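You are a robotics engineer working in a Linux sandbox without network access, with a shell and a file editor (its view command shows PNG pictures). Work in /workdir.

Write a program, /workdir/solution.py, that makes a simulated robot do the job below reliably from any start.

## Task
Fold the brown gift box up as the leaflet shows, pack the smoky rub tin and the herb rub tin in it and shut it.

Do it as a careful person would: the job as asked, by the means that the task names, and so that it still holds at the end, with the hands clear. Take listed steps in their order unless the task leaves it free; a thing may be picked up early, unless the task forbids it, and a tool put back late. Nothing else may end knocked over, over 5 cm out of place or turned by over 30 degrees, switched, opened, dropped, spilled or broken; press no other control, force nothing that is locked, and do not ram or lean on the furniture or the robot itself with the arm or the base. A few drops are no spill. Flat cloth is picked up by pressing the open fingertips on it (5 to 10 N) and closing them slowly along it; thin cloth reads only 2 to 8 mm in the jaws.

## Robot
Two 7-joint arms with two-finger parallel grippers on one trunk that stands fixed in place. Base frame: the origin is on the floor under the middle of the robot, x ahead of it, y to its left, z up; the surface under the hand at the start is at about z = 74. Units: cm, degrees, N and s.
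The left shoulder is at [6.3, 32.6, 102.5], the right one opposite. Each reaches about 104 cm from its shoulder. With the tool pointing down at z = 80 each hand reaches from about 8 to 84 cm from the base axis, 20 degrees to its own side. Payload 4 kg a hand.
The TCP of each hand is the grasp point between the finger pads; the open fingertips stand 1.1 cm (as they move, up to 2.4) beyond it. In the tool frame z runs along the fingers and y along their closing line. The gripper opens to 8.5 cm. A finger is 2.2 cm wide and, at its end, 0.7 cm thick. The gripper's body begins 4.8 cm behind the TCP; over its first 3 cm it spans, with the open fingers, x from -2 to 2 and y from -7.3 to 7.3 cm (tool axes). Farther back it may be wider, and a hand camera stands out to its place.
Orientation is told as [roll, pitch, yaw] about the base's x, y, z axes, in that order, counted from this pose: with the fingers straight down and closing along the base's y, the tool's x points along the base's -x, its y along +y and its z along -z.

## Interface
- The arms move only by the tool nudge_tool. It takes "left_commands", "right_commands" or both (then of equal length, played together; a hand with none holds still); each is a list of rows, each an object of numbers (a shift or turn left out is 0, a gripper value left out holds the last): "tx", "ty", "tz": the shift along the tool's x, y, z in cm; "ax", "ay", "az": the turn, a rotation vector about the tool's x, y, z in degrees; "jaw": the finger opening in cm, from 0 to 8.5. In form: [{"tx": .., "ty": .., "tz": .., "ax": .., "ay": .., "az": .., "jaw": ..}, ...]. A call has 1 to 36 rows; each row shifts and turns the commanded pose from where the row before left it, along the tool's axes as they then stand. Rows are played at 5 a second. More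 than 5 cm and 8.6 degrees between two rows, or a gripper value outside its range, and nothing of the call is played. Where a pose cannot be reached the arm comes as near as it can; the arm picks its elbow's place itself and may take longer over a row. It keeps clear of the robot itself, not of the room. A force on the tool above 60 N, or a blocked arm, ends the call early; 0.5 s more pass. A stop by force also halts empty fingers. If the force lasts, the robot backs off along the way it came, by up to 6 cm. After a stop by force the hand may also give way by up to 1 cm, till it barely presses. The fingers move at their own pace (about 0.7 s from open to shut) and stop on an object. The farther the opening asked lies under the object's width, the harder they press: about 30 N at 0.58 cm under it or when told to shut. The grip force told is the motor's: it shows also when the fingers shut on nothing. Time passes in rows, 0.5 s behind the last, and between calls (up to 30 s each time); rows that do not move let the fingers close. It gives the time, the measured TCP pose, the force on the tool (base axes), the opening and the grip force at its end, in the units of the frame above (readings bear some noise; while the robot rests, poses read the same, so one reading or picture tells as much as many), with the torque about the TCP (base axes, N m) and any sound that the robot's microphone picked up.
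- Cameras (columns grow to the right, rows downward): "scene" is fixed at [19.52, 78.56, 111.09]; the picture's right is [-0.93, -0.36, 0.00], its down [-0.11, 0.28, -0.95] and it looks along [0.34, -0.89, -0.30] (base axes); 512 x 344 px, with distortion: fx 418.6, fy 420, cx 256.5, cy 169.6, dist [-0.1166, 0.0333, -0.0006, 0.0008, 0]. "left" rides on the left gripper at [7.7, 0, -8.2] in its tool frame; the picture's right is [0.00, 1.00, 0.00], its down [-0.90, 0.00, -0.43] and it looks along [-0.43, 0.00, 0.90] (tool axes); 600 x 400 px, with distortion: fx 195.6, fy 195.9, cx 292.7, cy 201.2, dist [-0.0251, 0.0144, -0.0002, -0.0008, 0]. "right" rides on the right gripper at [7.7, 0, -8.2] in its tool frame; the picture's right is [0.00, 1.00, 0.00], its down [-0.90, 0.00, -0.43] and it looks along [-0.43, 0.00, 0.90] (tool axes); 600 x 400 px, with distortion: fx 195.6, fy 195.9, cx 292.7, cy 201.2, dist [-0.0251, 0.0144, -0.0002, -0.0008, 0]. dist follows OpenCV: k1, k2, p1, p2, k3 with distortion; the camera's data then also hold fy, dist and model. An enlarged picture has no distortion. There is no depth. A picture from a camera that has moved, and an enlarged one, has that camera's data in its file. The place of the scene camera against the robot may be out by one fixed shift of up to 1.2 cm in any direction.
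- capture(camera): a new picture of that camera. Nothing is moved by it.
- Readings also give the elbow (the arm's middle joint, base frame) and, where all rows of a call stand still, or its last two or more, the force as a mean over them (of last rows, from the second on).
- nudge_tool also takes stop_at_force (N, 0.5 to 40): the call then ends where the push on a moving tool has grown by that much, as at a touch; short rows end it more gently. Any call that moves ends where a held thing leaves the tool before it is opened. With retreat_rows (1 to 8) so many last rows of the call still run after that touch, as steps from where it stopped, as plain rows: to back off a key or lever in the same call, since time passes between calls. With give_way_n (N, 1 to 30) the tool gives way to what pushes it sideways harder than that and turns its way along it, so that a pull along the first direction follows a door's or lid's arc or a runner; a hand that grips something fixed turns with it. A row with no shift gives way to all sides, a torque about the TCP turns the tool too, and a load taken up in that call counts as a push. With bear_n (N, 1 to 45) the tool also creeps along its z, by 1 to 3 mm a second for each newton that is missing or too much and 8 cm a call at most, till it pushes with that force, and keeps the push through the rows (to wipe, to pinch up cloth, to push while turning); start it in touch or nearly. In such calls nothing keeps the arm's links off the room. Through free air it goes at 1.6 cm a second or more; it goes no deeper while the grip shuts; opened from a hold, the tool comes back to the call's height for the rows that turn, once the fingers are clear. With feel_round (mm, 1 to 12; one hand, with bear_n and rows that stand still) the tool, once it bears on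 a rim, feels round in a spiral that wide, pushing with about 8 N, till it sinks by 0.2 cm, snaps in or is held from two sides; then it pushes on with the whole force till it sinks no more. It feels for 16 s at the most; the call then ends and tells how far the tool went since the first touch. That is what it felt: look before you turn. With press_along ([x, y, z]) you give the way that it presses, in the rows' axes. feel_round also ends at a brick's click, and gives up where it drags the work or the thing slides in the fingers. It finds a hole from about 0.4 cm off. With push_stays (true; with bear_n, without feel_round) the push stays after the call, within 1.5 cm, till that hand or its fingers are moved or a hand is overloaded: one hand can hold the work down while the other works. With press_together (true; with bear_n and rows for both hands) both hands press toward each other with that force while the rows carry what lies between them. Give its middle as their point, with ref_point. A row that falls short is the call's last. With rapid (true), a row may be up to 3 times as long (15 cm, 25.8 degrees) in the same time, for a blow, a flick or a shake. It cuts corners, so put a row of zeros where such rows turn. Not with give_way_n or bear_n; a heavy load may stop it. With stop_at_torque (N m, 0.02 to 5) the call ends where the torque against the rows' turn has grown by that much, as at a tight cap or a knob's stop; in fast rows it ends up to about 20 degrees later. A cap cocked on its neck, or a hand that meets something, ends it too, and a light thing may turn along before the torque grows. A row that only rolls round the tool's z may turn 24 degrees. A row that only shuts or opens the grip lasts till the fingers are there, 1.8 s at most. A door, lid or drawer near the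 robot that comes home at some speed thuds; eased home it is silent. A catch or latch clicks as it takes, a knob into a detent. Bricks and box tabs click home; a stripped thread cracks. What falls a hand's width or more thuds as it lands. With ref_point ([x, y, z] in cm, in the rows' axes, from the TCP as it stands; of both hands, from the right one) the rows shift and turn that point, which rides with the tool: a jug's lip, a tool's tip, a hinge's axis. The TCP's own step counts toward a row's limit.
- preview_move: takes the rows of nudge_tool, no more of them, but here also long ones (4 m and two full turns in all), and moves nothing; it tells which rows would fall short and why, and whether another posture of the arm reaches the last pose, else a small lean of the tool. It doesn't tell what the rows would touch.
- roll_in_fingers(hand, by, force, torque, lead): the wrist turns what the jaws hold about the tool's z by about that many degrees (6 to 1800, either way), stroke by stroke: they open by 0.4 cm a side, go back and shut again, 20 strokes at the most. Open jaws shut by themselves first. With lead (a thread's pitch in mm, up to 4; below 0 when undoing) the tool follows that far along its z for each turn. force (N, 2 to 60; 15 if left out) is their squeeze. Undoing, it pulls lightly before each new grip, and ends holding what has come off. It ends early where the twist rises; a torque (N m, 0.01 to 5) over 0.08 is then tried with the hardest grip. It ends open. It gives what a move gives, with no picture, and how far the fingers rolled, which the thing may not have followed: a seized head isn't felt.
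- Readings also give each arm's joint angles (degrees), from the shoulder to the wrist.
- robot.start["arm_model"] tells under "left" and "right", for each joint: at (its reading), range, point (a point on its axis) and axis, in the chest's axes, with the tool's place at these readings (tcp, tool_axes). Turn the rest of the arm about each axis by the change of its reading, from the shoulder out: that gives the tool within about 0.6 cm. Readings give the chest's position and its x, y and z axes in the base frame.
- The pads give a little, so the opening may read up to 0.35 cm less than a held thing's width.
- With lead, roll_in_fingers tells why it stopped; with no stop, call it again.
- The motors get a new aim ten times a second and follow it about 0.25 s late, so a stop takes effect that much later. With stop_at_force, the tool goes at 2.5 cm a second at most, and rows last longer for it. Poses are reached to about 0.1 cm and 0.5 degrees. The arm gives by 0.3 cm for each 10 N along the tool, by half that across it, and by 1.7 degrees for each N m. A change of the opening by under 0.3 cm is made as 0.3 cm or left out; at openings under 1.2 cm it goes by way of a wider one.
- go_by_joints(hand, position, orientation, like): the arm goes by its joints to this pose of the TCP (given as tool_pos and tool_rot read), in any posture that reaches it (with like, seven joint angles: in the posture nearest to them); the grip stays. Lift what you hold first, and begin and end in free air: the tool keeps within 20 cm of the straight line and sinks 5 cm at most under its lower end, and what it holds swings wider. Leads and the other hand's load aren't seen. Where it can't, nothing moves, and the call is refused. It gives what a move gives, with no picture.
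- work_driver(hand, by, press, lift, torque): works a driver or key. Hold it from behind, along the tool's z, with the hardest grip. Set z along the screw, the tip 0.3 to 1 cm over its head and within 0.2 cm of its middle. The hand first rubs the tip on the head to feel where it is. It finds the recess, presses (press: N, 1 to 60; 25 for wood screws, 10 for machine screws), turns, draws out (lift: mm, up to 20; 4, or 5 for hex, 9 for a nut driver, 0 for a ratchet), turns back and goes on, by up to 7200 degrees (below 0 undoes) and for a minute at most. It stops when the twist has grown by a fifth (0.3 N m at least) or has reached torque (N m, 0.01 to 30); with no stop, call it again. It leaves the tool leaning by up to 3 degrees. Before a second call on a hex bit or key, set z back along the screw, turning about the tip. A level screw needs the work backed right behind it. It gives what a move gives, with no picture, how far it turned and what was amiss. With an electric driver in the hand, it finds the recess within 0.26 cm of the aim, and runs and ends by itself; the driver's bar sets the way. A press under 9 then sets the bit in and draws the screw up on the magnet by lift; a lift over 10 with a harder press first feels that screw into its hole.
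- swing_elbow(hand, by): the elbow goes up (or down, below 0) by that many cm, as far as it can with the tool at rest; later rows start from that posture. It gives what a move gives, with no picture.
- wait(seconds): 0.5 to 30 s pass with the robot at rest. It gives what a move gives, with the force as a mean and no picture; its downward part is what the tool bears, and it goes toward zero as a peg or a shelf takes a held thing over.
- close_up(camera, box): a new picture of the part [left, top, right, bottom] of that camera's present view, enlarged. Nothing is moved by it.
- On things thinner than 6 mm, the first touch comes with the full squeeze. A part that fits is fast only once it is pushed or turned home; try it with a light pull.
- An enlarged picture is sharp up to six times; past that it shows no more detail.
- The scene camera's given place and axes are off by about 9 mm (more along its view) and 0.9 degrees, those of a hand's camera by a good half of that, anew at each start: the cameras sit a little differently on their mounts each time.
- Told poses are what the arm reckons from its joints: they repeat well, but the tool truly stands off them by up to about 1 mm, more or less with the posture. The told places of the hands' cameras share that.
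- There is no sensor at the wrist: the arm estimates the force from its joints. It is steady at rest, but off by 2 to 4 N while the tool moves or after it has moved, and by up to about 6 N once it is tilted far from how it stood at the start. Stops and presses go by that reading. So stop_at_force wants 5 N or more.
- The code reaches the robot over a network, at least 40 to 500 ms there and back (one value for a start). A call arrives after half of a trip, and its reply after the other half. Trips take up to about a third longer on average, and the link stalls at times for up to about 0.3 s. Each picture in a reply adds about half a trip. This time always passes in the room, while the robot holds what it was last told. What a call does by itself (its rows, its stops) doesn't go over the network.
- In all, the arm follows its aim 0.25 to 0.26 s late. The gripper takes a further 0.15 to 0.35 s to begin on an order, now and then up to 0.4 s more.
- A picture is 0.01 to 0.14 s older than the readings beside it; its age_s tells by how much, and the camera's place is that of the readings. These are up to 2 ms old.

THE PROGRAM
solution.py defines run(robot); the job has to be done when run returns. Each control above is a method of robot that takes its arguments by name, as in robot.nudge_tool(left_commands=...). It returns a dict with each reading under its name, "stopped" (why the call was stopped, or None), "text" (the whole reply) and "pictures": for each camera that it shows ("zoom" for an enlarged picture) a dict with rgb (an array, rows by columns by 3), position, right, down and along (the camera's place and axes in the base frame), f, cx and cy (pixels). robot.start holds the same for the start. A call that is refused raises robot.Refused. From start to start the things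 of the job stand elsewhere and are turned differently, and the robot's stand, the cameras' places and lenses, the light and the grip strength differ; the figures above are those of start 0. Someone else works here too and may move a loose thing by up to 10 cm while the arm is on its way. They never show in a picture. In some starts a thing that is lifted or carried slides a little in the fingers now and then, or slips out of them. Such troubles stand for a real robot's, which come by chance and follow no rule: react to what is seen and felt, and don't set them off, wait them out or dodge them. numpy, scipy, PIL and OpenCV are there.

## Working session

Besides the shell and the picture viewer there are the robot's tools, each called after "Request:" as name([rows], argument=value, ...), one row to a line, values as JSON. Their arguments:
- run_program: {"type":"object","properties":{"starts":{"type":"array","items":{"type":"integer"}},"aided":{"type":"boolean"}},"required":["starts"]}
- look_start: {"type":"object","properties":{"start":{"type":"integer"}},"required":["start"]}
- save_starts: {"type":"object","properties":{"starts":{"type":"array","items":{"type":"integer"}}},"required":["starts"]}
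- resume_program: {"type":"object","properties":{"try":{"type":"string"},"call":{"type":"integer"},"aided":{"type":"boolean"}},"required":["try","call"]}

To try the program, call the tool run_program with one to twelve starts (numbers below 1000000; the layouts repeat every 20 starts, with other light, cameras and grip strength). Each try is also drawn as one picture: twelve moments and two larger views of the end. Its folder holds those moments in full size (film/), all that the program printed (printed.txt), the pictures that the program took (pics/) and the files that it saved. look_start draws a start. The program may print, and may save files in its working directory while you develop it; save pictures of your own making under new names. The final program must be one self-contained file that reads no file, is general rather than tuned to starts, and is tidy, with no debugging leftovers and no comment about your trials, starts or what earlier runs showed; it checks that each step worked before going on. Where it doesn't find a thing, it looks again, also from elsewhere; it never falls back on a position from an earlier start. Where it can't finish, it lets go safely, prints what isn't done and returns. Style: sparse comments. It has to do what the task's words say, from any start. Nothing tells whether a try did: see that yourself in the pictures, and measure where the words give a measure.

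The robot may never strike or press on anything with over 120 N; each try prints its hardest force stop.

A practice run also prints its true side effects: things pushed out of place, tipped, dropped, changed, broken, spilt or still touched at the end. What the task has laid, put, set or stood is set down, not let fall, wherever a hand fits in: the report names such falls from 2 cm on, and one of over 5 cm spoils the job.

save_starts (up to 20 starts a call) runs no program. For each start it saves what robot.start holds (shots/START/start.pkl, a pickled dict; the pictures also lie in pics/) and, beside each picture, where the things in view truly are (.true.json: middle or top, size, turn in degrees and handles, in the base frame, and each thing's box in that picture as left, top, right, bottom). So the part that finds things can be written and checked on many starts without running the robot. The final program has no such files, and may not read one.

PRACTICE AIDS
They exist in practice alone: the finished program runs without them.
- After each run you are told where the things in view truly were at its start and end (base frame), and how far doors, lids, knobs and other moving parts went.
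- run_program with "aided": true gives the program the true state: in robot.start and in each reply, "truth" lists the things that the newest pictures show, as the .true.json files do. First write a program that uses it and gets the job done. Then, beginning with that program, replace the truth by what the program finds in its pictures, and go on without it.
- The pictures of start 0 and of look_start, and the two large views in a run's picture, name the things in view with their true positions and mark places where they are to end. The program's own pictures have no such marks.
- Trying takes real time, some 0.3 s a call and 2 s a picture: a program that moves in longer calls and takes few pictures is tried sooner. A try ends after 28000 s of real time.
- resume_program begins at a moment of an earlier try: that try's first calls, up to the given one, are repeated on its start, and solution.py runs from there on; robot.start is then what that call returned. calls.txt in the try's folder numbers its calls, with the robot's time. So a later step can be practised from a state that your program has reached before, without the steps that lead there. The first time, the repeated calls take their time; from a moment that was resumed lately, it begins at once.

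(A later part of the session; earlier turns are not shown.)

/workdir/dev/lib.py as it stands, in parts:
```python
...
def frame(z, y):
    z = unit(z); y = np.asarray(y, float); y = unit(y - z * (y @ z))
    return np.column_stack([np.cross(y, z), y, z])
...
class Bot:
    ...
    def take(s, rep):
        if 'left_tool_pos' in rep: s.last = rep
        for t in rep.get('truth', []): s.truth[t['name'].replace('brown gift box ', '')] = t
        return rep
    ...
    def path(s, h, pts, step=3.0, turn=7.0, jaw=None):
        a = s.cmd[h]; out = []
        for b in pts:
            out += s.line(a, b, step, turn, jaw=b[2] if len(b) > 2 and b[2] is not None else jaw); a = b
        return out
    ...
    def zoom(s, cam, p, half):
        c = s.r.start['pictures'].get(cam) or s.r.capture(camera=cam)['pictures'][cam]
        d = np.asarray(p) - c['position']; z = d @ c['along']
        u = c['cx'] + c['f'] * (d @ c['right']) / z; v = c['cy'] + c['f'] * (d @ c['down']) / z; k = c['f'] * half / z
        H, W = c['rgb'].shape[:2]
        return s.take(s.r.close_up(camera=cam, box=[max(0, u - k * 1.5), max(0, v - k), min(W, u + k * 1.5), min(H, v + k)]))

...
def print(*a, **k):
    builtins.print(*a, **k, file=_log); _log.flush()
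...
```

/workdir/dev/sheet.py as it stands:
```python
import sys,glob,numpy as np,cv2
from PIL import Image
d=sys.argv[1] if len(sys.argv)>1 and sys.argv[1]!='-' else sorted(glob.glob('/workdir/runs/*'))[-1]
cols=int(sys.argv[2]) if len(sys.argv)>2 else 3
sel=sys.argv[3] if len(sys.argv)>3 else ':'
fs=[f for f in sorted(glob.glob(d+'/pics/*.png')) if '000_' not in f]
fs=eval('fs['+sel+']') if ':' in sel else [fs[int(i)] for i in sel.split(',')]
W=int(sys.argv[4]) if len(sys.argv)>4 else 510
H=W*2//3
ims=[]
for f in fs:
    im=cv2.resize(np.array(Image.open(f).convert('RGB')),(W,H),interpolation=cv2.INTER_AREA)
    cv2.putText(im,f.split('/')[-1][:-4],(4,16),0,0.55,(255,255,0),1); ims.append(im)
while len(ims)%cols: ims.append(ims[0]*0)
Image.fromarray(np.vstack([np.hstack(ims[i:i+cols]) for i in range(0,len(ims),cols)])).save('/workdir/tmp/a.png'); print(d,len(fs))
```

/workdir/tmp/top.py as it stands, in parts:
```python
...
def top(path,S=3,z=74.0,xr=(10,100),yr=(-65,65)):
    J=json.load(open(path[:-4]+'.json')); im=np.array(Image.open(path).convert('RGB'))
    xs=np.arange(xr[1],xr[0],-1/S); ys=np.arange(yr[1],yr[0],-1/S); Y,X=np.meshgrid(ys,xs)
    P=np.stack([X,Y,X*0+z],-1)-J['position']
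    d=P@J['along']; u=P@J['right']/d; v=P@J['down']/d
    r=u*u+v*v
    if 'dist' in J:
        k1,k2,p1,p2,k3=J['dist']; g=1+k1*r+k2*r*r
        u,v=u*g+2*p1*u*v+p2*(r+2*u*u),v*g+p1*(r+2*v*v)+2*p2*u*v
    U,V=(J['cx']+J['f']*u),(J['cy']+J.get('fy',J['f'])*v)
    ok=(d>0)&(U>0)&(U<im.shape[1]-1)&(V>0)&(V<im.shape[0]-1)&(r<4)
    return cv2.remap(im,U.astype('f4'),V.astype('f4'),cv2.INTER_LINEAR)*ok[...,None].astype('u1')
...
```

```bash
cd /workdir; for d in $(ls -d runs/* | tail -4); do echo $d; cut -c1-230 $d/log.txt; done
```

```text
runs/016_start1
start 1798327233.908404
above 6.0 [51.55, -0.69, 77.42] [0.0, 0.1, 0.0] [15.9, 56.7, -36.9, 80.4, 37.5, 55.4, 118.1] [-0.2, -1.1, 0.8] [0.06, -0.04, 0.01]  box[50.9, 0.1, 74.1] -139.0 tilt0
press 7.5 [51.65, -0.72, 75.31] [0.0, -0.1, 0.0] [16.5, 58.5, -35.8, 80.8, 38.7, 53.2, 117.3] [-2.2, -3.0, 11.9] [0.09, 0.08, -0.01]  box[50.9, 0.1, 74.1] -139.0 tilt0
turned 10.1 [51.74, -0.66, 75.22] [0.4, 0.0, -44.6] [21.4, 55.7, -25.5, 81.2, 28.1, 49.1, 79.8] [3.0, -1.5, 8.8] [0.18, 0.46, 0.24]  box[50.8, 0.2, 74.1] -139.0 tilt0
STOPPED stopped in row 7 (right hand): the held thing left the tool; the comma
moved 12.5 [48.3, -4.81, 75.32] [1.1, 0.0, -44.8] [18.2, 50.5, -25.0, 94.1, 29.5, 40.8, 77.7] [-0.1, -1.5, 1.6] [0.24, 0.0, 0.08]  box[49.3, -1.8, 74.1] -139.0 tilt0
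up 15.3 [47.5, -5.6, 87.23] [0.0, 0.2, -45.2] [14.2, 39.7, -31.2, 89.9, 22.9, 57.0, 82.6] [0.5, -1.8, 1.5] [0.23, 0.04, -0.04]  box[49.3, -1.8, 74.1] -139.0 tilt0
-90 17.1 [47.41, -5.63, 87.2] [0.0, 0.1, -90.2] [21.2, 37.2, -19.4, 90.5, 14.1, 54.8, 44.7] [1.1, -1.0, 2.0] [0.04, 0.06, 0.04]  box[49.3, -1.8, 74.1] -139.0 tilt0
-135 19.0 [47.5, -5.64, 87.26] [-0.2, 0.0, -135.1] [28.2, 35.8, -7.8, 90.6, 5.3, 53.9, 7.3] [1.6, -0.5, 2.0] [0.07, 0.18, -0.04]  box[49.3, -1.8, 74.1] -139.0 tilt0
-180 20.8 [47.48, -5.64, 87.24] [0.0, 0.2, 179.8] [36.0, 35.2, 4.3, 91.2, -3.0, 53.5, -31.0] [0.0, -2.4, -0.6] [0.29, 0.08, 0.02]  box[49.3, -1.8, 74.1] -139.0 tilt0
-225 22.7 [47.4, -5.61, 87.24] [0.2, 0.0, 135.1] [43.4, 35.8, 15.9, 91.2, -11.3, 54.8, -68.6] [0.1, -1.2, 1.2] [0.24, -0.01, 0.09]  box[49.3, -1.8, 74.1] -139.0 tilt0
-270 25.3 [47.52, -5.63, 87.34] [0.1, 0.1, 90.1] [50.4, 37.1, 27.7, 91.3, -19.6, 56.6, -106.4] [-0.9, -0.4, 0.8] [0.04, -0.17, 0.08]  box[49.3, -1.8, 74.1] -139.0 tilt0
end 1798327279.6149962 45.706592321395874
runs/016_start11
start 1798327233.1948736
above 5.5 [42.83, -0.54, 77.35] [-0.2, 0.0, -0.1] [14.9, 54.1, -45.3, 95.5, 47.4, 51.6, 100.2] [0.4, 0.5, 2.3] [-0.3, 0.04, -0.05]  box[41.8, -0.5, 74.1] -92.0 tilt0
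press 6.9 [42.83, -0.53, 75.35] [0.0, -0.2, 0.0] [15.8, 55.7, -43.6, 96.2, 49.3, 49.0, 98.8] [-1.4, -1.8, 14.8] [-0.12, 0.24, 0.01]  box[41.8, -0.5, 74.1] -92.0 tilt0
turned 9.5 [42.9, -0.39, 75.14] [0.2, -0.1, -44.6] [21.3, 52.1, -33.1, 96.3, 39.0, 43.3, 62.0] [-0.3, 1.4, 10.3] [-0.1, -0.01, 0.34]  box[41.8, -0.4, 74.1] -92.0 tilt0
moved 11.5 [39.03, -5.11, 75.26] [1.2, 0.0, -44.9] [18.5, 46.9, -32.2, 109.6, 42.9, 34.8, 56.5] [3.1, 5.1, 11.7] [0.13, -0.12, -0.01]  box[39.9, -2.9, 74.1] -91.0 tilt0
STOPPED stopped in row 3 (right hand): the held thing left the tool; the comma
up 12.6 [38.76, -5.53, 78.31] [0.1, -0.1, -44.9] [16.1, 44.0, -35.8, 108.7, 39.2, 40.2, 59.7] [0.1, 0.0, 0.7] [-0.02, -0.06, 0.0]  box[39.8, -3.0, 74.2] -91.0 tilt0
-90 14.3 [38.84, -5.56, 87.33] [-0.1, -0.2, -90.2] [18.7, 31.9, -30.8, 103.8, 20.8, 50.1, 30.6] [-0.1, 1.1, 0.6] [-0.3, -0.07, -0.08]  box[39.8, -3.0, 74.2] -91.0 tilt0
-135 16.1 [38.8, -5.53, 87.41] [-0.3, 0.0, -135.2] [26.5, 29.5, -18.7, 104.3, 11.9, 48.2, -6.1] [0.6, 0.7, 0.9] [-0.19, 0.05, -0.24]  box[39.8, -3.0, 74.2] -91.0 tilt0
-180 17.9 [38.8, -5.54, 87.39] [-0.1, 0.1, 179.8] [35.2, 28.1, -6.4, 104.8, 4.0, 47.2, -43.7] [-0.4, 1.0, 1.6] [-0.19, -0.19, 0.05]  box[39.8, -3.0, 74.2] -91.0 tilt0
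-225 19.7 [38.79, -5.55, 87.41] [0.0, 0.0, 134.8] [43.8, 27.8, 5.8, 105.0, -3.7, 47.4, -81.4] [0.5, 1.5, 0.9] [-0.14, 0.02, -0.11]  box[39.8, -3.0, 74.2] -91.0 tilt0
-270 21.6 [38.75, -5.53, 87.4] [-0.2, -0.2, 89.9] [52.5, 28.1, 17.9, 105.6, -11.3, 47.7, -119.0] [0.8, 1.3, 0.1] [-0.34, 0.04, -0.09]  box[39.8, -3.0, 74.2] -91.0 tilt0
end 1798327273.6926794 40.49780631065369
runs/016_start12
start 1798327234.1190956
above 5.5 [50.02, 6.03, 77.32] [0.0, 0.0, 0.1] [29.6, 56.4, -23.9, 73.2, 24.2, 55.3, 122.3] [0.2, -0.7, 0.1] [0.11, 0.14, -0.02]  box[49.8, 5.1, 74.1] -15.0 tilt0
press 7.0 [50.05, 6.12, 75.39] [0.1, -0.2, 0.0] [29.9, 58.1, -23.4, 73.7, 25.0, 53.0, 121.6] [-0.8, -2.1, 13.2] [-0.14, 0.21, -0.02]  box[49.8, 5.1, 74.1] -15.0 tilt0
turned 9.7 [50.23, 6.25, 75.27] [0.4, -0.3, -44.7] [35.7, 56.4, -11.5, 73.8, 12.7, 50.7, 85.1] [-1.4, -0.3, 9.6] [0.16, -0.24, 0.21]  box[49.8, 5.1, 74.1] -15.0 tilt0
moved 11.8 [46.27, 1.41, 75.3] [1.1, -0.1, -45.0] [33.5, 50.0, -11.6, 89.7, 13.8, 40.6, 83.7] [0.3, 2.6, 8.7] [0.22, -0.13, 0.1]  box[47.8, 2.4, 74.1] -15.0 tilt0
STOPPED stopped in row 3 (right hand): the held thing left the tool; the comma
up 13.0 [46.02, 1.01, 78.84] [0.1, -0.3, -45.0] [32.8, 46.7, -12.7, 88.6, 13.2, 46.1, 84.2] [-0.8, -1.0, -0.9] [0.3, -0.2, -0.14]  box[47.7, 2.3, 74.1] -15.0 tilt0
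-90 14.9 [46.01, 1.12, 87.49] [0.2, 0.1, -90.1] [38.7, 38.4, -2.7, 84.5, 2.0, 56.9, 48.0] [-0.4, 0.6, -1.5] [0.07, 0.04, -0.08]  box[47.7, 2.3, 74.1] -15.0 tilt0
-135 16.8 [46.07, 1.06, 87.45] [-0.2, -0.1, -135.1] [46.0, 38.5, 9.9, 84.5, -7.5, 57.7, 10.7] [-0.5, -0.8, 0.7] [0.08, 0.09, -0.11]  box[47.7, 2.3, 74.1] -15.0 tilt0
-180 18.9 [46.08, 1.03, 87.37] [-0.1, -0.2, -179.9] [52.3, 39.3, 20.8, 84.9, -15.5, 58.7, -27.7] [-0.6, 0.8, 0.2] [0.02, 0.0, 0.09]  box[47.7, 2.3, 74.1] -15.0 tilt0
-225 20.8 [46.06, 1.05, 87.36] [0.0, -0.2, 135.0] [59.4, 41.2, 33.2, 85.3, -24.6, 60.8, -65.7] [-1.0, -0.2, 0.6] [0.22, -0.17, 0.02]  box[47.7, 2.3, 74.1] -15.0 tilt0
-270 22.7 [46.03, 1.04, 87.41] [0.0, 0.0, 89.9] [65.1, 43.8, 43.9, 85.6, -32.3, 63.8, -104.9] [0.9, 0.7, -0.9] [-0.07, 0.21, 0.07]  box[47.7, 2.3, 74.1] -15.0 tilt0
end 1798327276.1725156 42.053420305252075
runs/016_start4
start 1798327232.0289502
above 5.4 [46.3, -3.11, 77.4] [-0.1, 0.0, -0.1] [15.6, 51.1, -35.4, 93.5, 37.6, 47.9, 113.1] [-1.0, -0.2, 0.7] [-0.14, -0.22, 0.12]  box[45.7, -3.9, 74.1] -39.0 tilt0
press 6.8 [46.38, -3.13, 75.37] [0.0, -0.2, 0.0] [16.2, 52.9, -34.0, 94.1, 39.1, 45.2, 112.0] [-3.9, -2.4, 11.1] [-0.16, -0.29, 0.21]  box[45.7, -3.9, 74.1] -39.0 tilt0
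turned 9.5 [46.51, -3.09, 75.15] [0.3, -0.1, -44.3] [22.2, 50.3, -23.2, 94.3, 27.7, 40.9, 76.7] [-2.0, 0.7, 10.1] [-0.63, -0.4, 0.22]  box[45.7, -3.8, 74.1] -40.0 tilt0
moved 11.5 [42.59, -7.74, 75.29] [1.0, 0.1, -44.6] [19.4, 45.1, -22.1, 107.3, 29.4, 32.2, 74.7] [0.2, 4.9, 8.7] [-0.07, -0.29, 0.03]  box[43.2, -6.8, 74.1] -41.0 tilt0
STOPPED stopped in row 3 (right hand): the held thing left the tool; the comma
up 12.6 [42.34, -8.14, 78.41] [0.1, -0.1, -45.1] [17.8, 41.7, -24.6, 106.4, 27.2, 37.6, 76.1] [-0.6, 1.6, -2.1] [-0.6, 0.09, -0.03]  box[43.1, -6.9, 74.2] -41.0 tilt0
-90 14.4 [42.34, -8.15, 87.46] [0.2, 0.0, -90.1] [22.3, 30.4, -17.4, 102.1, 11.8, 49.1, 44.7] [-2.2, -1.2, -0.6] [0.0, -0.34, -0.09]  box[43.1, -6.9, 74.2] -41.0 tilt0
-135 16.3 [42.33, -8.15, 87.39] [-0.2, -0.1, -135.1] [30.1, 29.5, -5.8, 102.1, 3.6, 48.7, 7.5] [0.4, 2.2, -0.8] [-0.48, 0.29, 0.08]  box[43.1, -6.9, 74.2] -41.0 tilt0
-180 18.1 [42.3, -8.14, 87.4] [-0.3, 0.0, -179.9] [38.2, 29.0, 5.9, 102.8, -4.1, 48.3, -30.2] [-0.5, 1.2, -0.1] [-0.28, -0.02, -0.03]  box[43.1, -6.9, 74.2] -41.0 tilt0
-225 20.0 [42.29, -8.16, 87.39] [-0.1, -0.2, 134.9] [46.4, 29.5, 17.7, 103.1, -11.7, 49.2, -68.2] [1.1, 1.5, 1.2] [-0.34, 0.17, 0.07]  box[43.1, -6.9, 74.2] -41.0 tilt0
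-270 21.8 [42.29, -8.17, 87.38] [0.0, -0.1, 90.0] [54.5, 30.9, 29.6, 103.4, -19.3, 50.7, -106.0] [-0.6, 2.3, -2.0] [-0.36, -0.1, -0.1]  box[43.1, -6.9, 74.2] -41.0 tilt0
end 1798327272.7481902 40.71924042701721
```

```bash
cd /workdir
ls runs/00[3-9]*/pics | head -60; python3 dev/sheet.py runs/015_start17 2 ':' 760
```

```text
runs/003_start17/pics:
000_left.json
000_left.png
000_right.json
000_right.png
000_scene.json
000_scene.png
002_zoom.json
002_zoom.png
005_zoom.json
005_zoom.png
006_zoom.json
006_zoom.png
008_zoom.json
008_zoom.png
009_zoom.json
009_zoom.png
025_left.json
025_left.png

runs/004_start17/pics:
000_left.json
000_left.png
000_right.json
000_right.png
000_scene.json
000_scene.png
009_right.json
009_right.png
018_zoom.json
018_zoom.png
022_zoom.json
022_zoom.png

runs/005_start17/pics:
000_left.json
000_left.png
000_right.json
000_right.png
000_scene.json
000_scene.png
001_right.json
001_right.png
016_zoom.json
016_zoom.png

runs/006_start17/pics:
000_left.json
000_left.png
000_right.json
000_right.png
000_scene.json
000_scene.png
001_right.json
001_right.png
043_zoom.json
043_zoom.png

runs/007_start17/pics:
000_left.json
runs/015_start17 5
```

View /workdir/tmp/a.png

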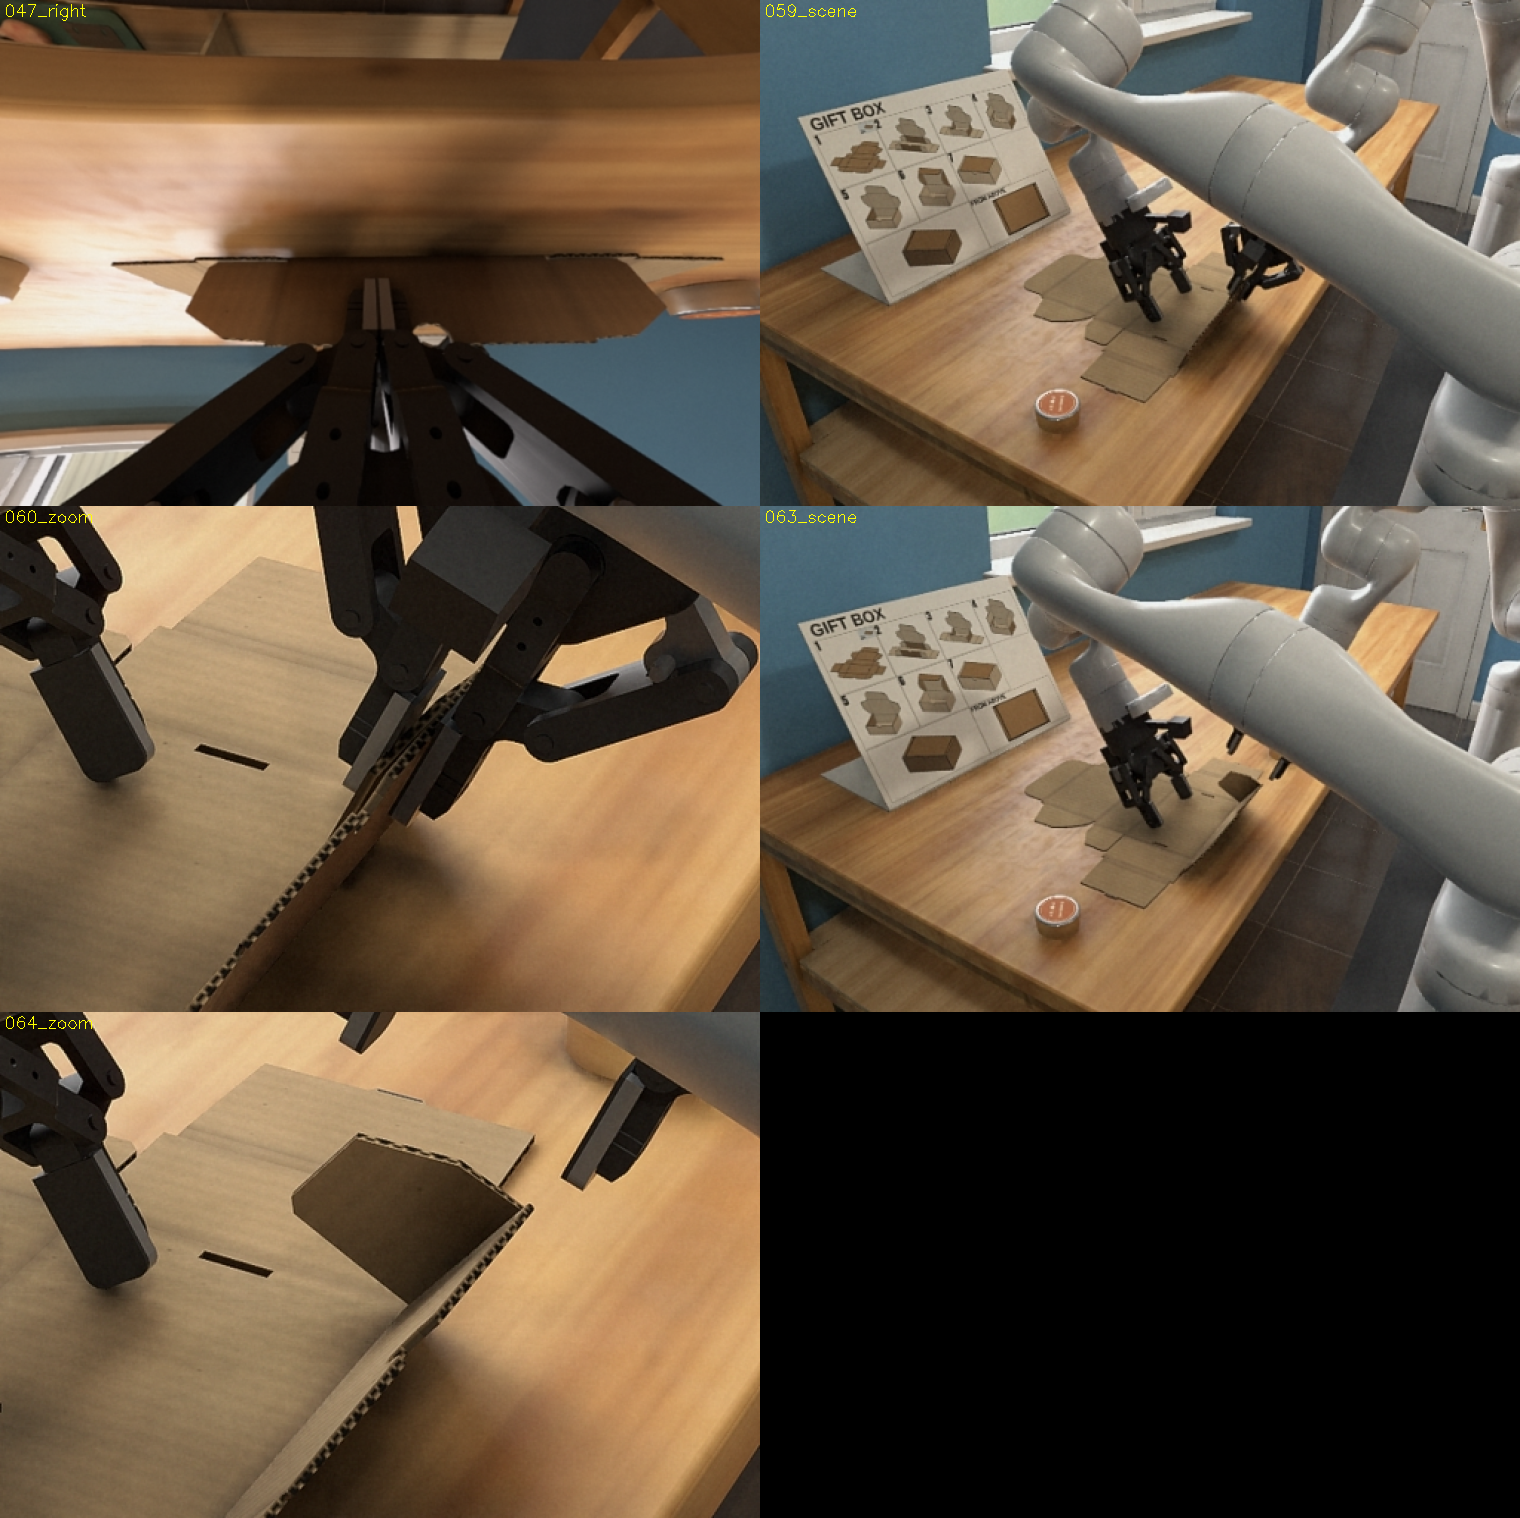

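```bash
cd /workdir; sed -i "s/^def f(\*a): return ' '.join(f'{x:.6g}' for x in np.ravel(a))/def f(*a): return ' '.join(f'{x:.6g}' for b in a for x in np.ravel(b))/" dev/sim.py; python3 tmp/t1.py
```

```text
rolled t 10.1 r [36.94, -3.01, 78.03] [-45.1, 0.0, -89.9] F [-0.0, 0.0, 0.0] [-12.0, -0.2, 34.3] FW=48 box[42.44, 0.03, 74.15] -89.8 tilt0 
off t 13.3 r [33.6, -3.0, 84.83] [-0.1, 0.0, -90.0] F [-0.0, 0.0, 0.0] [0.0, -0.0, -0.1] FW=22 box[42.47, 0.03, 74.15] -89.7 tilt0 
Rpad:table=13 Rpad:floor=20 Rpad:FW=18 13.299999999998068 2.2426934242248535
```

View /workdir/tmp/a.png

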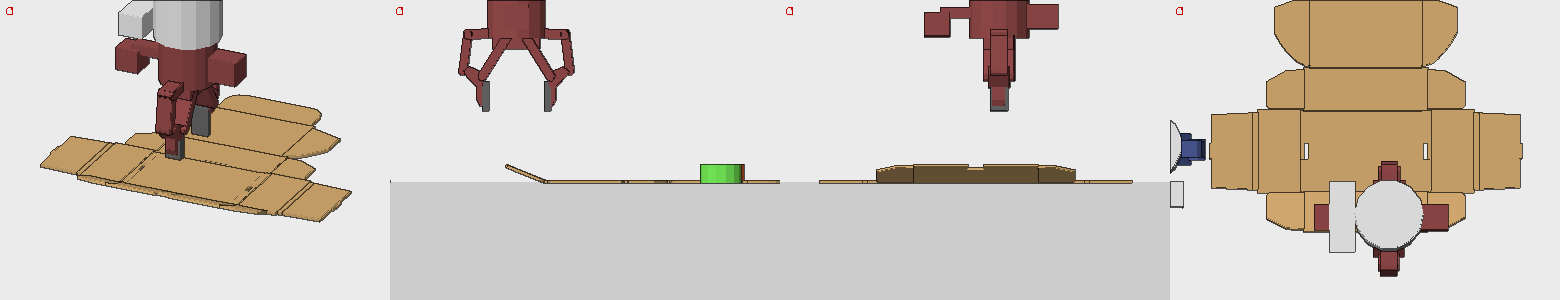

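```bash
cd /workdir; python3 dev/sheet.py runs/003_start17 3 ':' 520
```

```text
runs/003_start17 6
```

View /workdir/tmp/a.png

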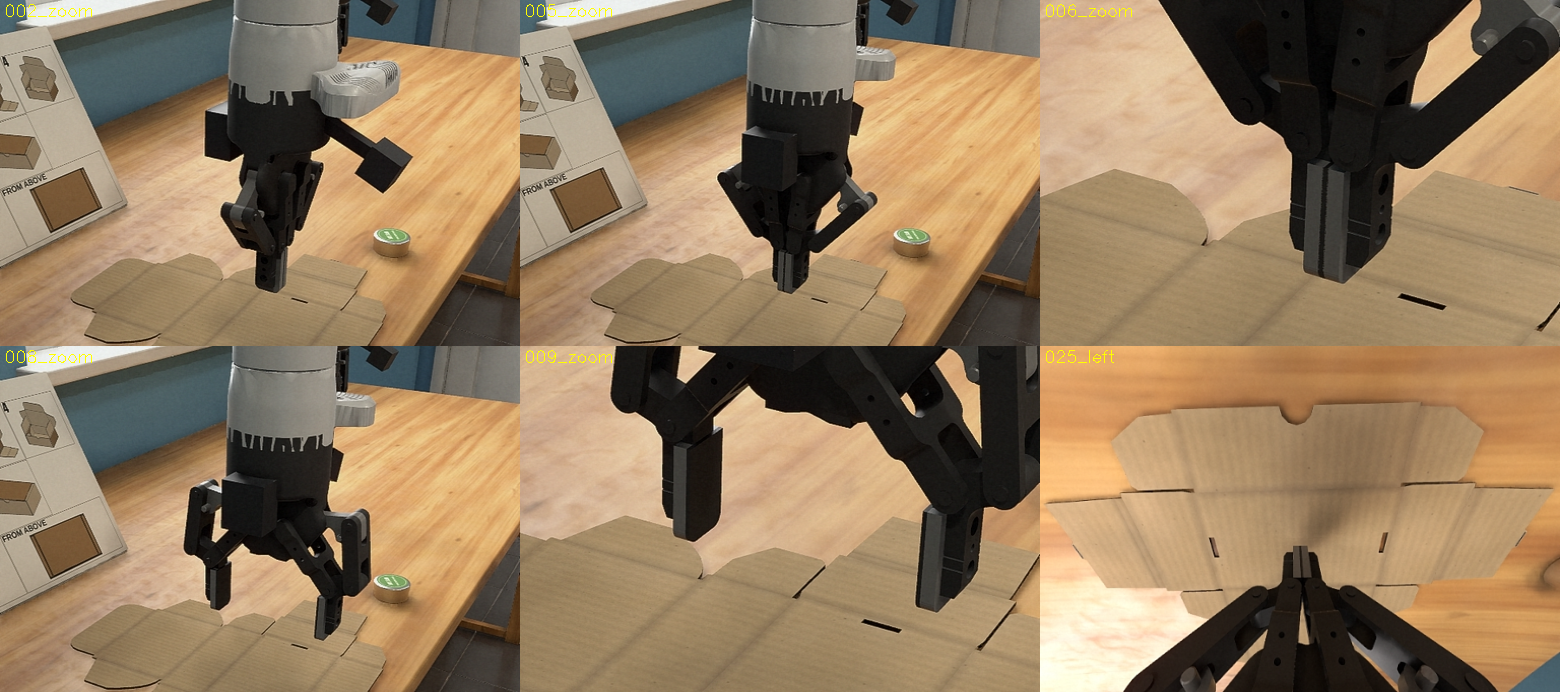

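```bash
cd /workdir; sed -i "s/g('box2','box',(-5.6,0,-10.5),(1.9,1.6,1.6))/g('box2','box',(-5.2,0,-10),(1.4,1.8,2))/" dev/sim.py
mkdir -p src; cat > src/a_core.py <<'E'
"""Folds the gift box as its leaflet shows, packs the two rub tins and shuts it."""
import math
import re
from typing import NamedTuple

import cv2
import numpy as np
from scipy import ndimage
from scipy.spatial.transform import Rotation

HANDS = ('left', 'right')
SIDE = {'left': -1, 'right': 1}
OTHER = {'left': 'right', 'right': 'left'}
X, Y, Z = np.eye(3)
DOWN = np.diag([-1.0, 1.0, -1.0])
TABLE = 74.0
CARD = 0.3
PAD = 0.75
OPEN = 8.5
FAST, EASY, SLOW, CREEP = 4.0, 1.5, 0.7, 0.35  # cm a row


class Failed(Exception):
    pass


def sin(degrees):
    return math.sin(math.radians(degrees))


def cos(degrees):
    return math.cos(math.radians(degrees))


def unit(v):
    return np.asarray(v, float) / np.linalg.norm(v)


def turn(axis, degrees):
    return cv2.Rodrigues(unit(axis) * math.radians(degrees))[0]


def rotvec(R):
    return Rotation.from_matrix(R).as_rotvec()


def wrap(degrees):
    return (degrees + 180) % 360 - 180


def finger_length(jaw):
    return float(np.interp(jaw, [0, 2, 4, 6, 7.5, 8.5], [2.36, 2.36, 2.21, 1.86, 1.46, 1.08]))


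class Pose(NamedTuple):
    """A hand's pose, by the point midway between its fingertips, and the pace of the way there."""
    tip: np.ndarray
    R: np.ndarray
    jaw: float
    step: float = FAST

    @property
    def tcp(self):
        return self.tip - self.R[:, 2] * finger_length(self.jaw)

    def but(self, shift=0, **changes):
        return self._replace(tip=self.tip + shift, **changes)

    def backed(self, by, **changes):
        return self.but(-self.R[:, 2] * by, **changes)


class Frame(NamedTuple):
    """The box's frame: x to its right, y to its lid, z up from the table. side = -1 mirrors x."""
    x: float
    y: float
    yaw: float
    z: float = TABLE
    side: int = 1

    def of(self, hand):
        return self._replace(side=SIDE[hand])

    def vector(self, v):
        return turn(Z, self.yaw) @ (np.asarray(v, float) * (self.side, 1, 1))

    def point(self, p):
        return self.vector(p) + (self.x, self.y, self.z)

    def local(self, p):
        return turn(Z, -self.yaw) @ (np.asarray(p, float) - (self.x, self.y, self.z)) * (self.side, 1, 1)

    def pose(self, tip, up, camera, jaw, step=FAST):
        """up runs from the fingertips to the wrist; camera is the side that the camera stands on."""
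        z = -unit(self.vector(up))
        y = unit(np.cross(z, self.vector(camera)))
        return Pose(self.point(tip), np.column_stack([np.cross(y, z), y, z]), jaw, step)


def between(a, b):
    """Rows from a to b at b's pace."""
    swing = rotvec(a.R.T @ b.R)
    length = max(np.linalg.norm(b.tip - a.tip), np.linalg.norm(b.tcp - a.tcp), abs(b.jaw - a.jaw) / 2)
    n = max(1, math.ceil(length / b.step - 0.01),
            math.ceil(np.degrees(np.linalg.norm(swing)) / np.clip(7 * b.step, 3, 8) - 0.01))
    return [Pose(a.tip + (b.tip - a.tip) * t, a.R @ cv2.Rodrigues(swing * t)[0], a.jaw + (b.jaw - a.jaw) * t, b.step)
            for t in np.arange(1, n + 1) / n]


def rows_along(start, waypoints):
    rows = []
    for pose in waypoints:
        rows += between(rows[-1] if rows else start, pose)
    return rows


class Arms:
    def __init__(self, robot):
        self.robot = robot
        self.reading = robot.start
        self.aim = {hand: self.measured(hand) for hand in HANDS}
        self.wanted = dict(self.aim)
        self.heard = ''

    def measured(self, hand, jaw=None):
        R = Rotation.from_euler('xyz', self.reading[hand + '_tool_rot'], degrees=True).as_matrix() @ DOWN
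        jaw = float(np.clip(self.width(hand), 0, OPEN)) if jaw is None else jaw
        return Pose(np.array(self.reading[hand + '_tool_pos']) + R[:, 2] * finger_length(jaw), R, jaw)

    def width(self, hand):
        return self.reading[hand + '_grip_width']

    def force(self, hand):
        return np.array(self.reading[hand + '_ft_force'])

    def note(self, reply):
        self.reading = reply
        self.heard += str(reply.get('sound', ''))

    def commands(self, hand, rows):
        last, commands = self.aim[hand], []
        for pose in rows:
            values = [*last.R.T @ (pose.tcp - last.tcp), *np.degrees(rotvec(last.R.T @ pose.R))]
            commands.append({key: round(float(v), 4) for key, v in zip(('tx', 'ty', 'tz', 'ax', 'ay', 'az'), values)})
            if abs(pose.jaw - last.jaw) > 1e-6:
                commands[-1]['jaw'] = round(float(np.clip(pose.jaw, 0, OPEN)), 3)
            last = pose
        return commands

    def move(self, paths, stop_at_force=None):
        """Plays the hands' waypoints together. Returns False if a touch ended the move."""
        rows = {hand: rows_along(self.aim[hand], path) for hand, path in paths.items()}
        self.wanted.update({hand: path[-1] for hand, path in paths.items()})
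        options = {'stop_at_force': stop_at_force} if stop_at_force else {}
        for _ in range(40):
            for hand in HANDS:
                if not rows.get(hand) and self.aim[hand] is not self.wanted[hand]:
                    rows[hand] = between(self.aim[hand], self.wanted[hand])
            rows = {hand: r for hand, r in rows.items() if r}
            if not rows:
                return True
            n = min(36, max(map(len, rows.values())))
            batch = {hand: (r + r[-1:] * n)[:n] for hand, r in rows.items()}
            self.note(self.robot.nudge_tool(**{hand + '_commands': self.commands(hand, r) for hand, r in batch.items()}, **options))
            stop = self.reading['stopped']
            if not stop:
                for hand in batch:
                    rows[hand] = rows[hand][n:]
                    self.aim[hand] = batch[hand][-1] if rows[hand] else self.wanted[hand]
                continue
            # A stop sets both hands' aims to where they stand.
            row = int(re.search(r'row (\d+)|$', stop).group(1) or n) - 1
            for hand in HANDS:
                self.aim[hand] = self.measured(hand, batch[hand][min(row, n - 1)].jaw if hand in batch else self.aim[hand].jaw)
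            if 'left the tool' not in stop:
                self.wanted.update({hand: self.aim[hand] for hand in paths})
                if stop_at_force:
                    return False
                raise Failed('the arm was stopped: ' + stop)
            rows = {hand: rows_along(self.aim[hand], r[min(row, len(r) - 1):]) for hand, r in rows.items()}
        raise Failed('the arm kept stopping')

    def go(self, hand, *waypoints, **options):
        return self.move({hand: waypoints}, **options)
E
cat > dev/aid.py <<'E'

# ---------------- dev helpers
import builtins, time as _time
_log = None
def log(*a):
    global _log
    if LOCAL: builtins.print(*a); return
    if _log is None: _log = open('log.txt', 'w')
    builtins.print(*a, file=_log); _log.flush()
LOCAL = globals().get('LOCAL', False)
TRUTH = {}
def _take(rep):
    for t in rep.get('truth', []): TRUTH[t['name'].replace('brown gift box ', '')] = t
_note = Arms.note
def _note2(self, reply):
    _note(self, reply); _take(reply)
    if reply['stopped']: log('  STOP', reply['stopped'][:90])
    if not LOCAL:
        for k in reply:
            if k not in self.robot.start and k != 'truth': log('  KEY', k, reply[k])
Arms.note = _note2
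def true_frame():
    b = TRUTH['brown gift box']; return Frame(b['centre'][0], b['centre'][1], b['yaw'])
def angles():
    b = TRUTH['brown gift box']
    return ' '.join(f"{''.join(w[0] for w in n.split()).upper()}={t['now']:.0f}" for n, t in TRUTH.items() if abs(t.get('now', 0)) > 1.5) + f" box{b['centre']} {b['yaw']} t{b['tilt']}"
def say(arms, tag, *views, **kw):
    L = arms.reading
    if not LOCAL: _take(arms.robot.start) if not TRUTH else 0
    err = lambda h: np.linalg.norm(arms.measured(h, arms.aim[h].jaw).tip - arms.aim[h].tip)
    log(f"{tag} t{L['t']}", angles(), *[f"{h[0].upper()}:F{np.round(arms.force(h)).astype(int)} w{arms.width(h)} e{err(h):.1f}" + ('' if LOCAL else f" q{np.round(L[h+'_joint angles']).astype(int)}") for h in HANDS], arms.heard)
    arms.heard = ''
    if LOCAL:
        log('      ', arms.robot.hits())
        if views and SNAP: arms.robot.snap(tag, views, **kw)
    elif views and PICS: zoom(arms, kw.get('at', (0, 0, 4)), kw.get('half', 13))
SNAP = True; PICS = True
def zoom(arms, at, half, cam='scene'):
    c = arms.robot.start['pictures'].get(cam) if cam == 'scene' else None
    if c is None:
        c = arms.robot.capture(camera=cam)['pictures'][cam]
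        if cam == 'scene': arms.robot.start['pictures'][cam] = c
    d = true_frame().point(at) - c['position']; z = d @ c['along']
    u = c['cx'] + c['f'] * (d @ c['right']) / z; v = c['cy'] + c['f'] * (d @ c['down']) / z; k = c['f'] * half / z
    H, W = c['rgb'].shape[:2]
    _take(arms.robot.close_up(camera=cam, box=[max(0, u - k * 1.5), max(0, v - k), min(W, u + k * 1.5), min(H, v + k)]))
E
cat > dev/loc.py <<'E'
import sys,time,os,glob,pickle; sys.path.insert(0,'/workdir/dev'); os.chdir('/workdir/tmp')
from sim import Sim
LOCAL=True
for _f in sorted(glob.glob('/workdir/src/*.py'))+['/workdir/dev/aid.py']: exec(compile(open(_f).read(),_f,'exec'))
def fresh(**k):
    r=Sim(**k); TRUTH.clear(); _take(r.start); return r,Arms(r)
def keep(r,a,name): pickle.dump((r.save(),{h:tuple(a.aim[h]) for h in HANDS},r.o),open(f'/workdir/tmp/{name}.pk','wb'))
def again(name,**k):
    s,aim,o=pickle.load(open(f'/workdir/tmp/{name}.pk','rb')); o.update(k); r=Sim(**o); r.load(s); _take(r.start); a=Arms(r)
    a.aim={h:Pose(*aim[h]) for h in HANDS}; a.wanted=dict(a.aim); return r,a
E
cat > tmp/t2.py <<'E'
exec(open('/workdir/dev/loc.py').read())
HINGE=np.array([0,-5.15,.15]); L=5.5
def along(a): return np.array([0,-cos(a),sin(a)])
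def inward(a): return np.array([0,sin(a),cos(a)])
def front(a,h,F,x=-4,cam=X,top=50,d=.6,gap=.8,squeeze=.7,press=1.1,views=((90,0),)):
    e=d+PAD
    def P(roll,jaw,dz,step=SLOW):
        piv=np.array([x,-5.15+e,CARD+dz])
        return F.pose(piv+along(roll)*(PAD+jaw/2),inward(roll),cam,jaw,step)
    j=L+gap+d
    def J(roll): return e*cos(roll)+math.sqrt(L*L-(e*sin(roll))**2)-PAD-squeeze
    a.go(h,P(-3,j,8,FAST),P(-3,j,1,EASY),P(-3,j,-press,CREEP),P(-3,J(0),-press,CREEP),*[P(-3,J(0),-press)]*2); say(a,'sq',*views,half=12,at=(0,-5,4))
    a.go(h,*[P(t,J(t),-press) for t in np.linspace(-3,top,13)[1:]]); say(a,'roll',*views,half=12,at=(0,-5,4))
    w=J(top)+2.2
    a.go(h,P(top,w,-press),P(top,w,-press),P(top,w,3,EASY),P(10,w,6,FAST)); say(a,'off',*views,half=12,at=(0,-5,4))
    def C(th,r,jaw,step=SLOW,c=0): return F.pose(HINGE+X*x+along(th)*r+inward(th)*c,along(th),cam,jaw,step)
    G=F.pose(HINGE+X*x+along(0)*3.0+Z*1.75,along(58),cam,4,SLOW)
    a.go(h,G.backed(6,step=FAST),G.backed(2.5,step=EASY),G); say(a,'in',*views,half=12,at=(0,-5,4))
    a.go(h,C(58,2.8,0),C(58,2.8,0),C(58,2.8,0)); say(a,'clamp',*views,half=12,at=(0,-5,4))
    a.go(h,*[C(t,2.8,0) for t in np.linspace(58,132,12)]); say(a,'over',*views,half=12,at=(0,-5,4))
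    a.go(h,*[C(t,2.8,0,EASY) for t in np.linspace(132,80,8)]); say(a,'back',*views,half=12,at=(0,-5,4))
    a.go(h,C(80,2.8,4,FAST),C(80,2.8,4),C(80,9,4,FAST)); say(a,'free',*views,half=12,at=(0,-5,4))
r,a=fresh()
front(a,'left',true_frame()); r.sheet()
E
python3 tmp/t2.py
```

```text
sq t6.1  box[41.96, 0.0, 74.15] -89.9 t0 L:F[-16   0  25] w5.77 e1.3 R:F[0 0 0] w8.5 e0.0 
       Lpad:table=17 Lpad:floor=8 Lpad:FW=12
roll t9.0 FW=57 box[42.21, -0.02, 74.15] -90.2 t0 L:F[-15   0  35] w5.07 e1.3 R:F[0 0 0] w8.5 e0.0 
       Lpad:table=5 Lpad:floor=12 Lpad:FW=15 Lcoupler:floor=3
off t11.7 FW=30 box[42.24, -0.02, 74.15] -90.2 t0 L:F[0 0 0] w7.02 e0.0 R:F[0 0 0] w8.5 e0.0 
       Lcoupler:floor=2 Lpad:floor=17 Lpad:FW=6
in t14.8 FW=30 box[42.24, -0.02, 74.15] -90.2 t0 L:F[0 0 0] w4.0 e0.0 R:F[0 0 0] w8.5 e0.0 
       
clamp t16.3 FW=52 box[42.92, -0.01, 74.15] -90.2 t0 L:F[ 5  0 10] w0.36 e0.4 R:F[0 0 0] w8.5 e0.0 
       Lpad:FW=26
over t21.4 FW=132 RFE=-2 LFE=-2 box[41.79, 0.02, 74.15] -90.0 t0 L:F[1 0 8] w0.24 e0.3 R:F[0 0 0] w8.5 e0.0 
       Lpad:FW=26
back t23.5 FW=80 box[41.97, 0.02, 74.15] -90.0 t0 L:F[-2  0  7] w0.24 e0.3 R:F[0 0 0] w8.5 e0.0 
       Lpad:FW=14
free t24.8 FW=69 box[42.92, -0.03, 74.15] -90.5 t0 L:F[ 0  0 -1] w4.0 e0.1 R:F[0 0 0] w8.5 e0.0 
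       Lpad:FW=1
```

View /workdir/tmp/a.png

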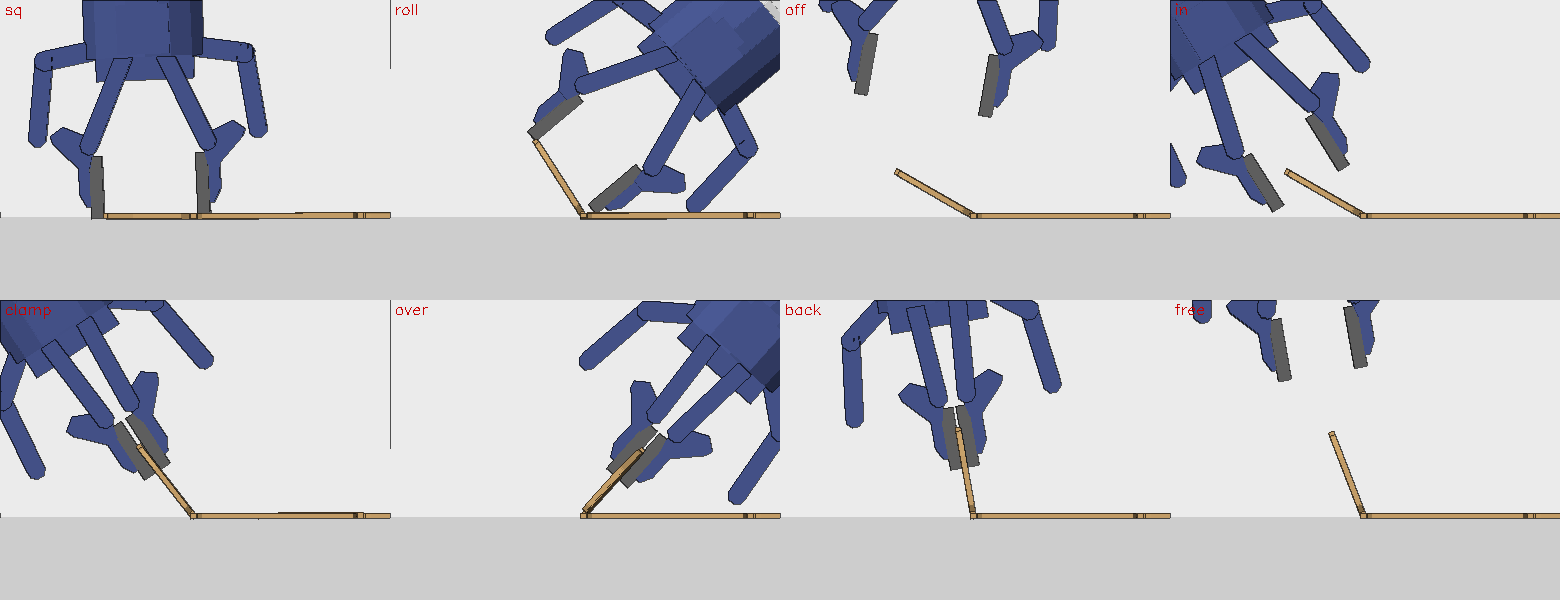

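```bash
cd /workdir; sed -i "s/+e(n+'c',n+'s',-1)/+e(n+'c',n+'s',0)/" dev/sim.py
cat > src/d_moves.py <<'E'


# The blank, in its own frame.
HALF_DEPTH = 5.15
WALL = 5.5
EAR_X, SIDE_X, WING_X = 8.0, 8.32, 7.2
FRONT, BACK = -1, 1


def along(angle, end=FRONT):
    """Up a front or back wall that is folded by this angle."""
    return np.array([0, end * cos(angle), sin(angle)])


def inward(angle, end=FRONT):
    return np.array([0, -end * sin(angle), cos(angle)])


def on_wall(x, height, angle, off=0.0, end=FRONT):
    return np.array([x, end * HALF_DEPTH, CARD / 2]) + along(angle, end) * height + inward(angle, end) * off


def lean(x=0.0, y=0.0):
    return unit([math.tan(math.radians(x)), math.tan(math.radians(y)), 1])
E
cat > tmp/t3.py <<'E'
exec(open('/workdir/dev/loc.py').read())
src=open('/workdir/tmp/t2.py').read()
HINGE=np.array([0,-5.15,.15]); L=5.5
exec(src[src.index('def front'):src.index('r,a=fresh')].replace('132,80','132,70').replace('C(80','C(70'))
r,a=fresh()
front(a,'left',true_frame(),views=()); keep(r,a,'front')
E
python3 tmp/t3.py | tail -2
cat > tmp/t4.py <<'E'
exec(open('/workdir/dev/loc.py').read())
r,a=again('front'); B=true_frame(); V=((70,20),(0,10)); K=dict(half=24,at=(0,5,6))
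h,o='left','right'; F=B.of(h); G=B.of(o)
def hold(th,jaw,step=SLOW,x=6.0,r=1.3,tilt=48,shift=0):
    return F.pose(on_wall(x,r,th)+shift,along(th)*cos(tilt)+X*sin(tilt),-X,jaw,step)
a.go(h,hold(70,3,FAST,r=12),hold(70,3,EASY),hold(70,0),hold(70,0)); say(a,'clamp',*V,**K)
up=lambda z:np.array([0,0,z])
def fing(r,th,x,off=1.0,tilt=55,back=0,step=SLOW):
    u=X*sin(tilt)+cos(tilt)*(Z if th<90 else along(th,BACK))
    return G.pose(on_wall(x,r,th,-off,BACK),unit(unit(u)+Y*back),Z,0,step)
a.move({h:[hold(70,0),hold(55,0),hold(35,0,shift=up(1.5))],o:[G.pose((22,15,14),lean(55),Z,0),G.pose((17,15,3),lean(55),Z,0)]}); say(a,'lift',*V,**K)
a.go(o,G.pose((9.5,15,3),lean(55),Z,0,EASY)); say(a,'under',*V,**K)
a.go(h,hold(55,0),hold(70,0),hold(90,0)); say(a,'down',*V,**K)
a.go(o,*[fing(11,t,9.5,step=EASY) for t in (30,45,60,75,90,100)]); say(a,'arc',*V,**K)
a.go(o,fing(9,100,4,back=.3,step=EASY),fing(4.5,100,3,back=.3,step=EASY)); say(a,'slide',*V,**K)
r.sheet()
E
python3 tmp/t4.py
```

```text
free t26.2 FW=69 box[42.03, 0.02, 74.15] -90.0 t0 L:F[0 0 0] w4.0 e0.0 R:F[0 0 0] w8.5 e0.0 
       
clamp t30.5 FW=70 box[42.04, 0.03, 74.15] -89.9 t0 L:F[0 0 0] w0.25 e0.0 R:F[0 0 0] w8.5 e0.0 
       Lpad:FW=7 Lpad:LFE=8
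lift t34.4 FW=62 BW=-3 box[41.5, 0.05, 77.93] -89.7 t27 L:F[0 0 0] w0.26 e0.0 R:F[0 0 0] w0.14 e0.0 
       Lpad:FW=8 Lpad:LFE=7
under t35.9 FW=62 BW=-3 box[41.51, 0.05, 77.92] -89.7 t27 L:F[0 0 0] w0.26 e0.0 R:F[0 0 0] w0.14 e0.0 
       Lpad:FW=6 Lpad:LFE=6
down t39.2 FW=92 BW=12 L=6 RLW=14 LOW=2 box[42.08, -0.05, 74.89] -89.7 t4 L:F[0 1 1] w0.25 e0.1 R:F[ 0 -1 -1] w0.05 e0.0 
       Lpad:FW=48 Lpad:LFE=20 Rspring:RLW=0 Rfollower:RLW=4 Rpad:RLW=5
arc t42.1 FW=108 BW=72 L=10 RLW=20 box[41.66, -0.02, 76.01] -90.6 t18 L:F[-2  1  2] w0.22 e0.1 R:F[ 2 -1  0] w-0.2 e0.1 
       Lpad:FW=17 Lpad:LFE=16 Rpad:RLW=2 Rfollower:RLW=0 Rbracket:RLW=3 Lpad:floor=14
slide t44.2 FW=90 BW=99 L=12 RLW=18 box[41.92, -0.02, 74.15] -90.6 t0 L:F[-2  1  0] w0.24 e0.1 R:F[ 2 -1  1] w-0.04 e0.1 
       Lpad:floor=5 Lpad:FW=11 Lpad:LFE=10 Rbracket:RLW=3 Rfollower:RLW=1 Rcoupler:RLW=2 Rpad:lid=1 Rbracket:lid=2 Rdriver:RLW=2 Rbracket:BW=1
```

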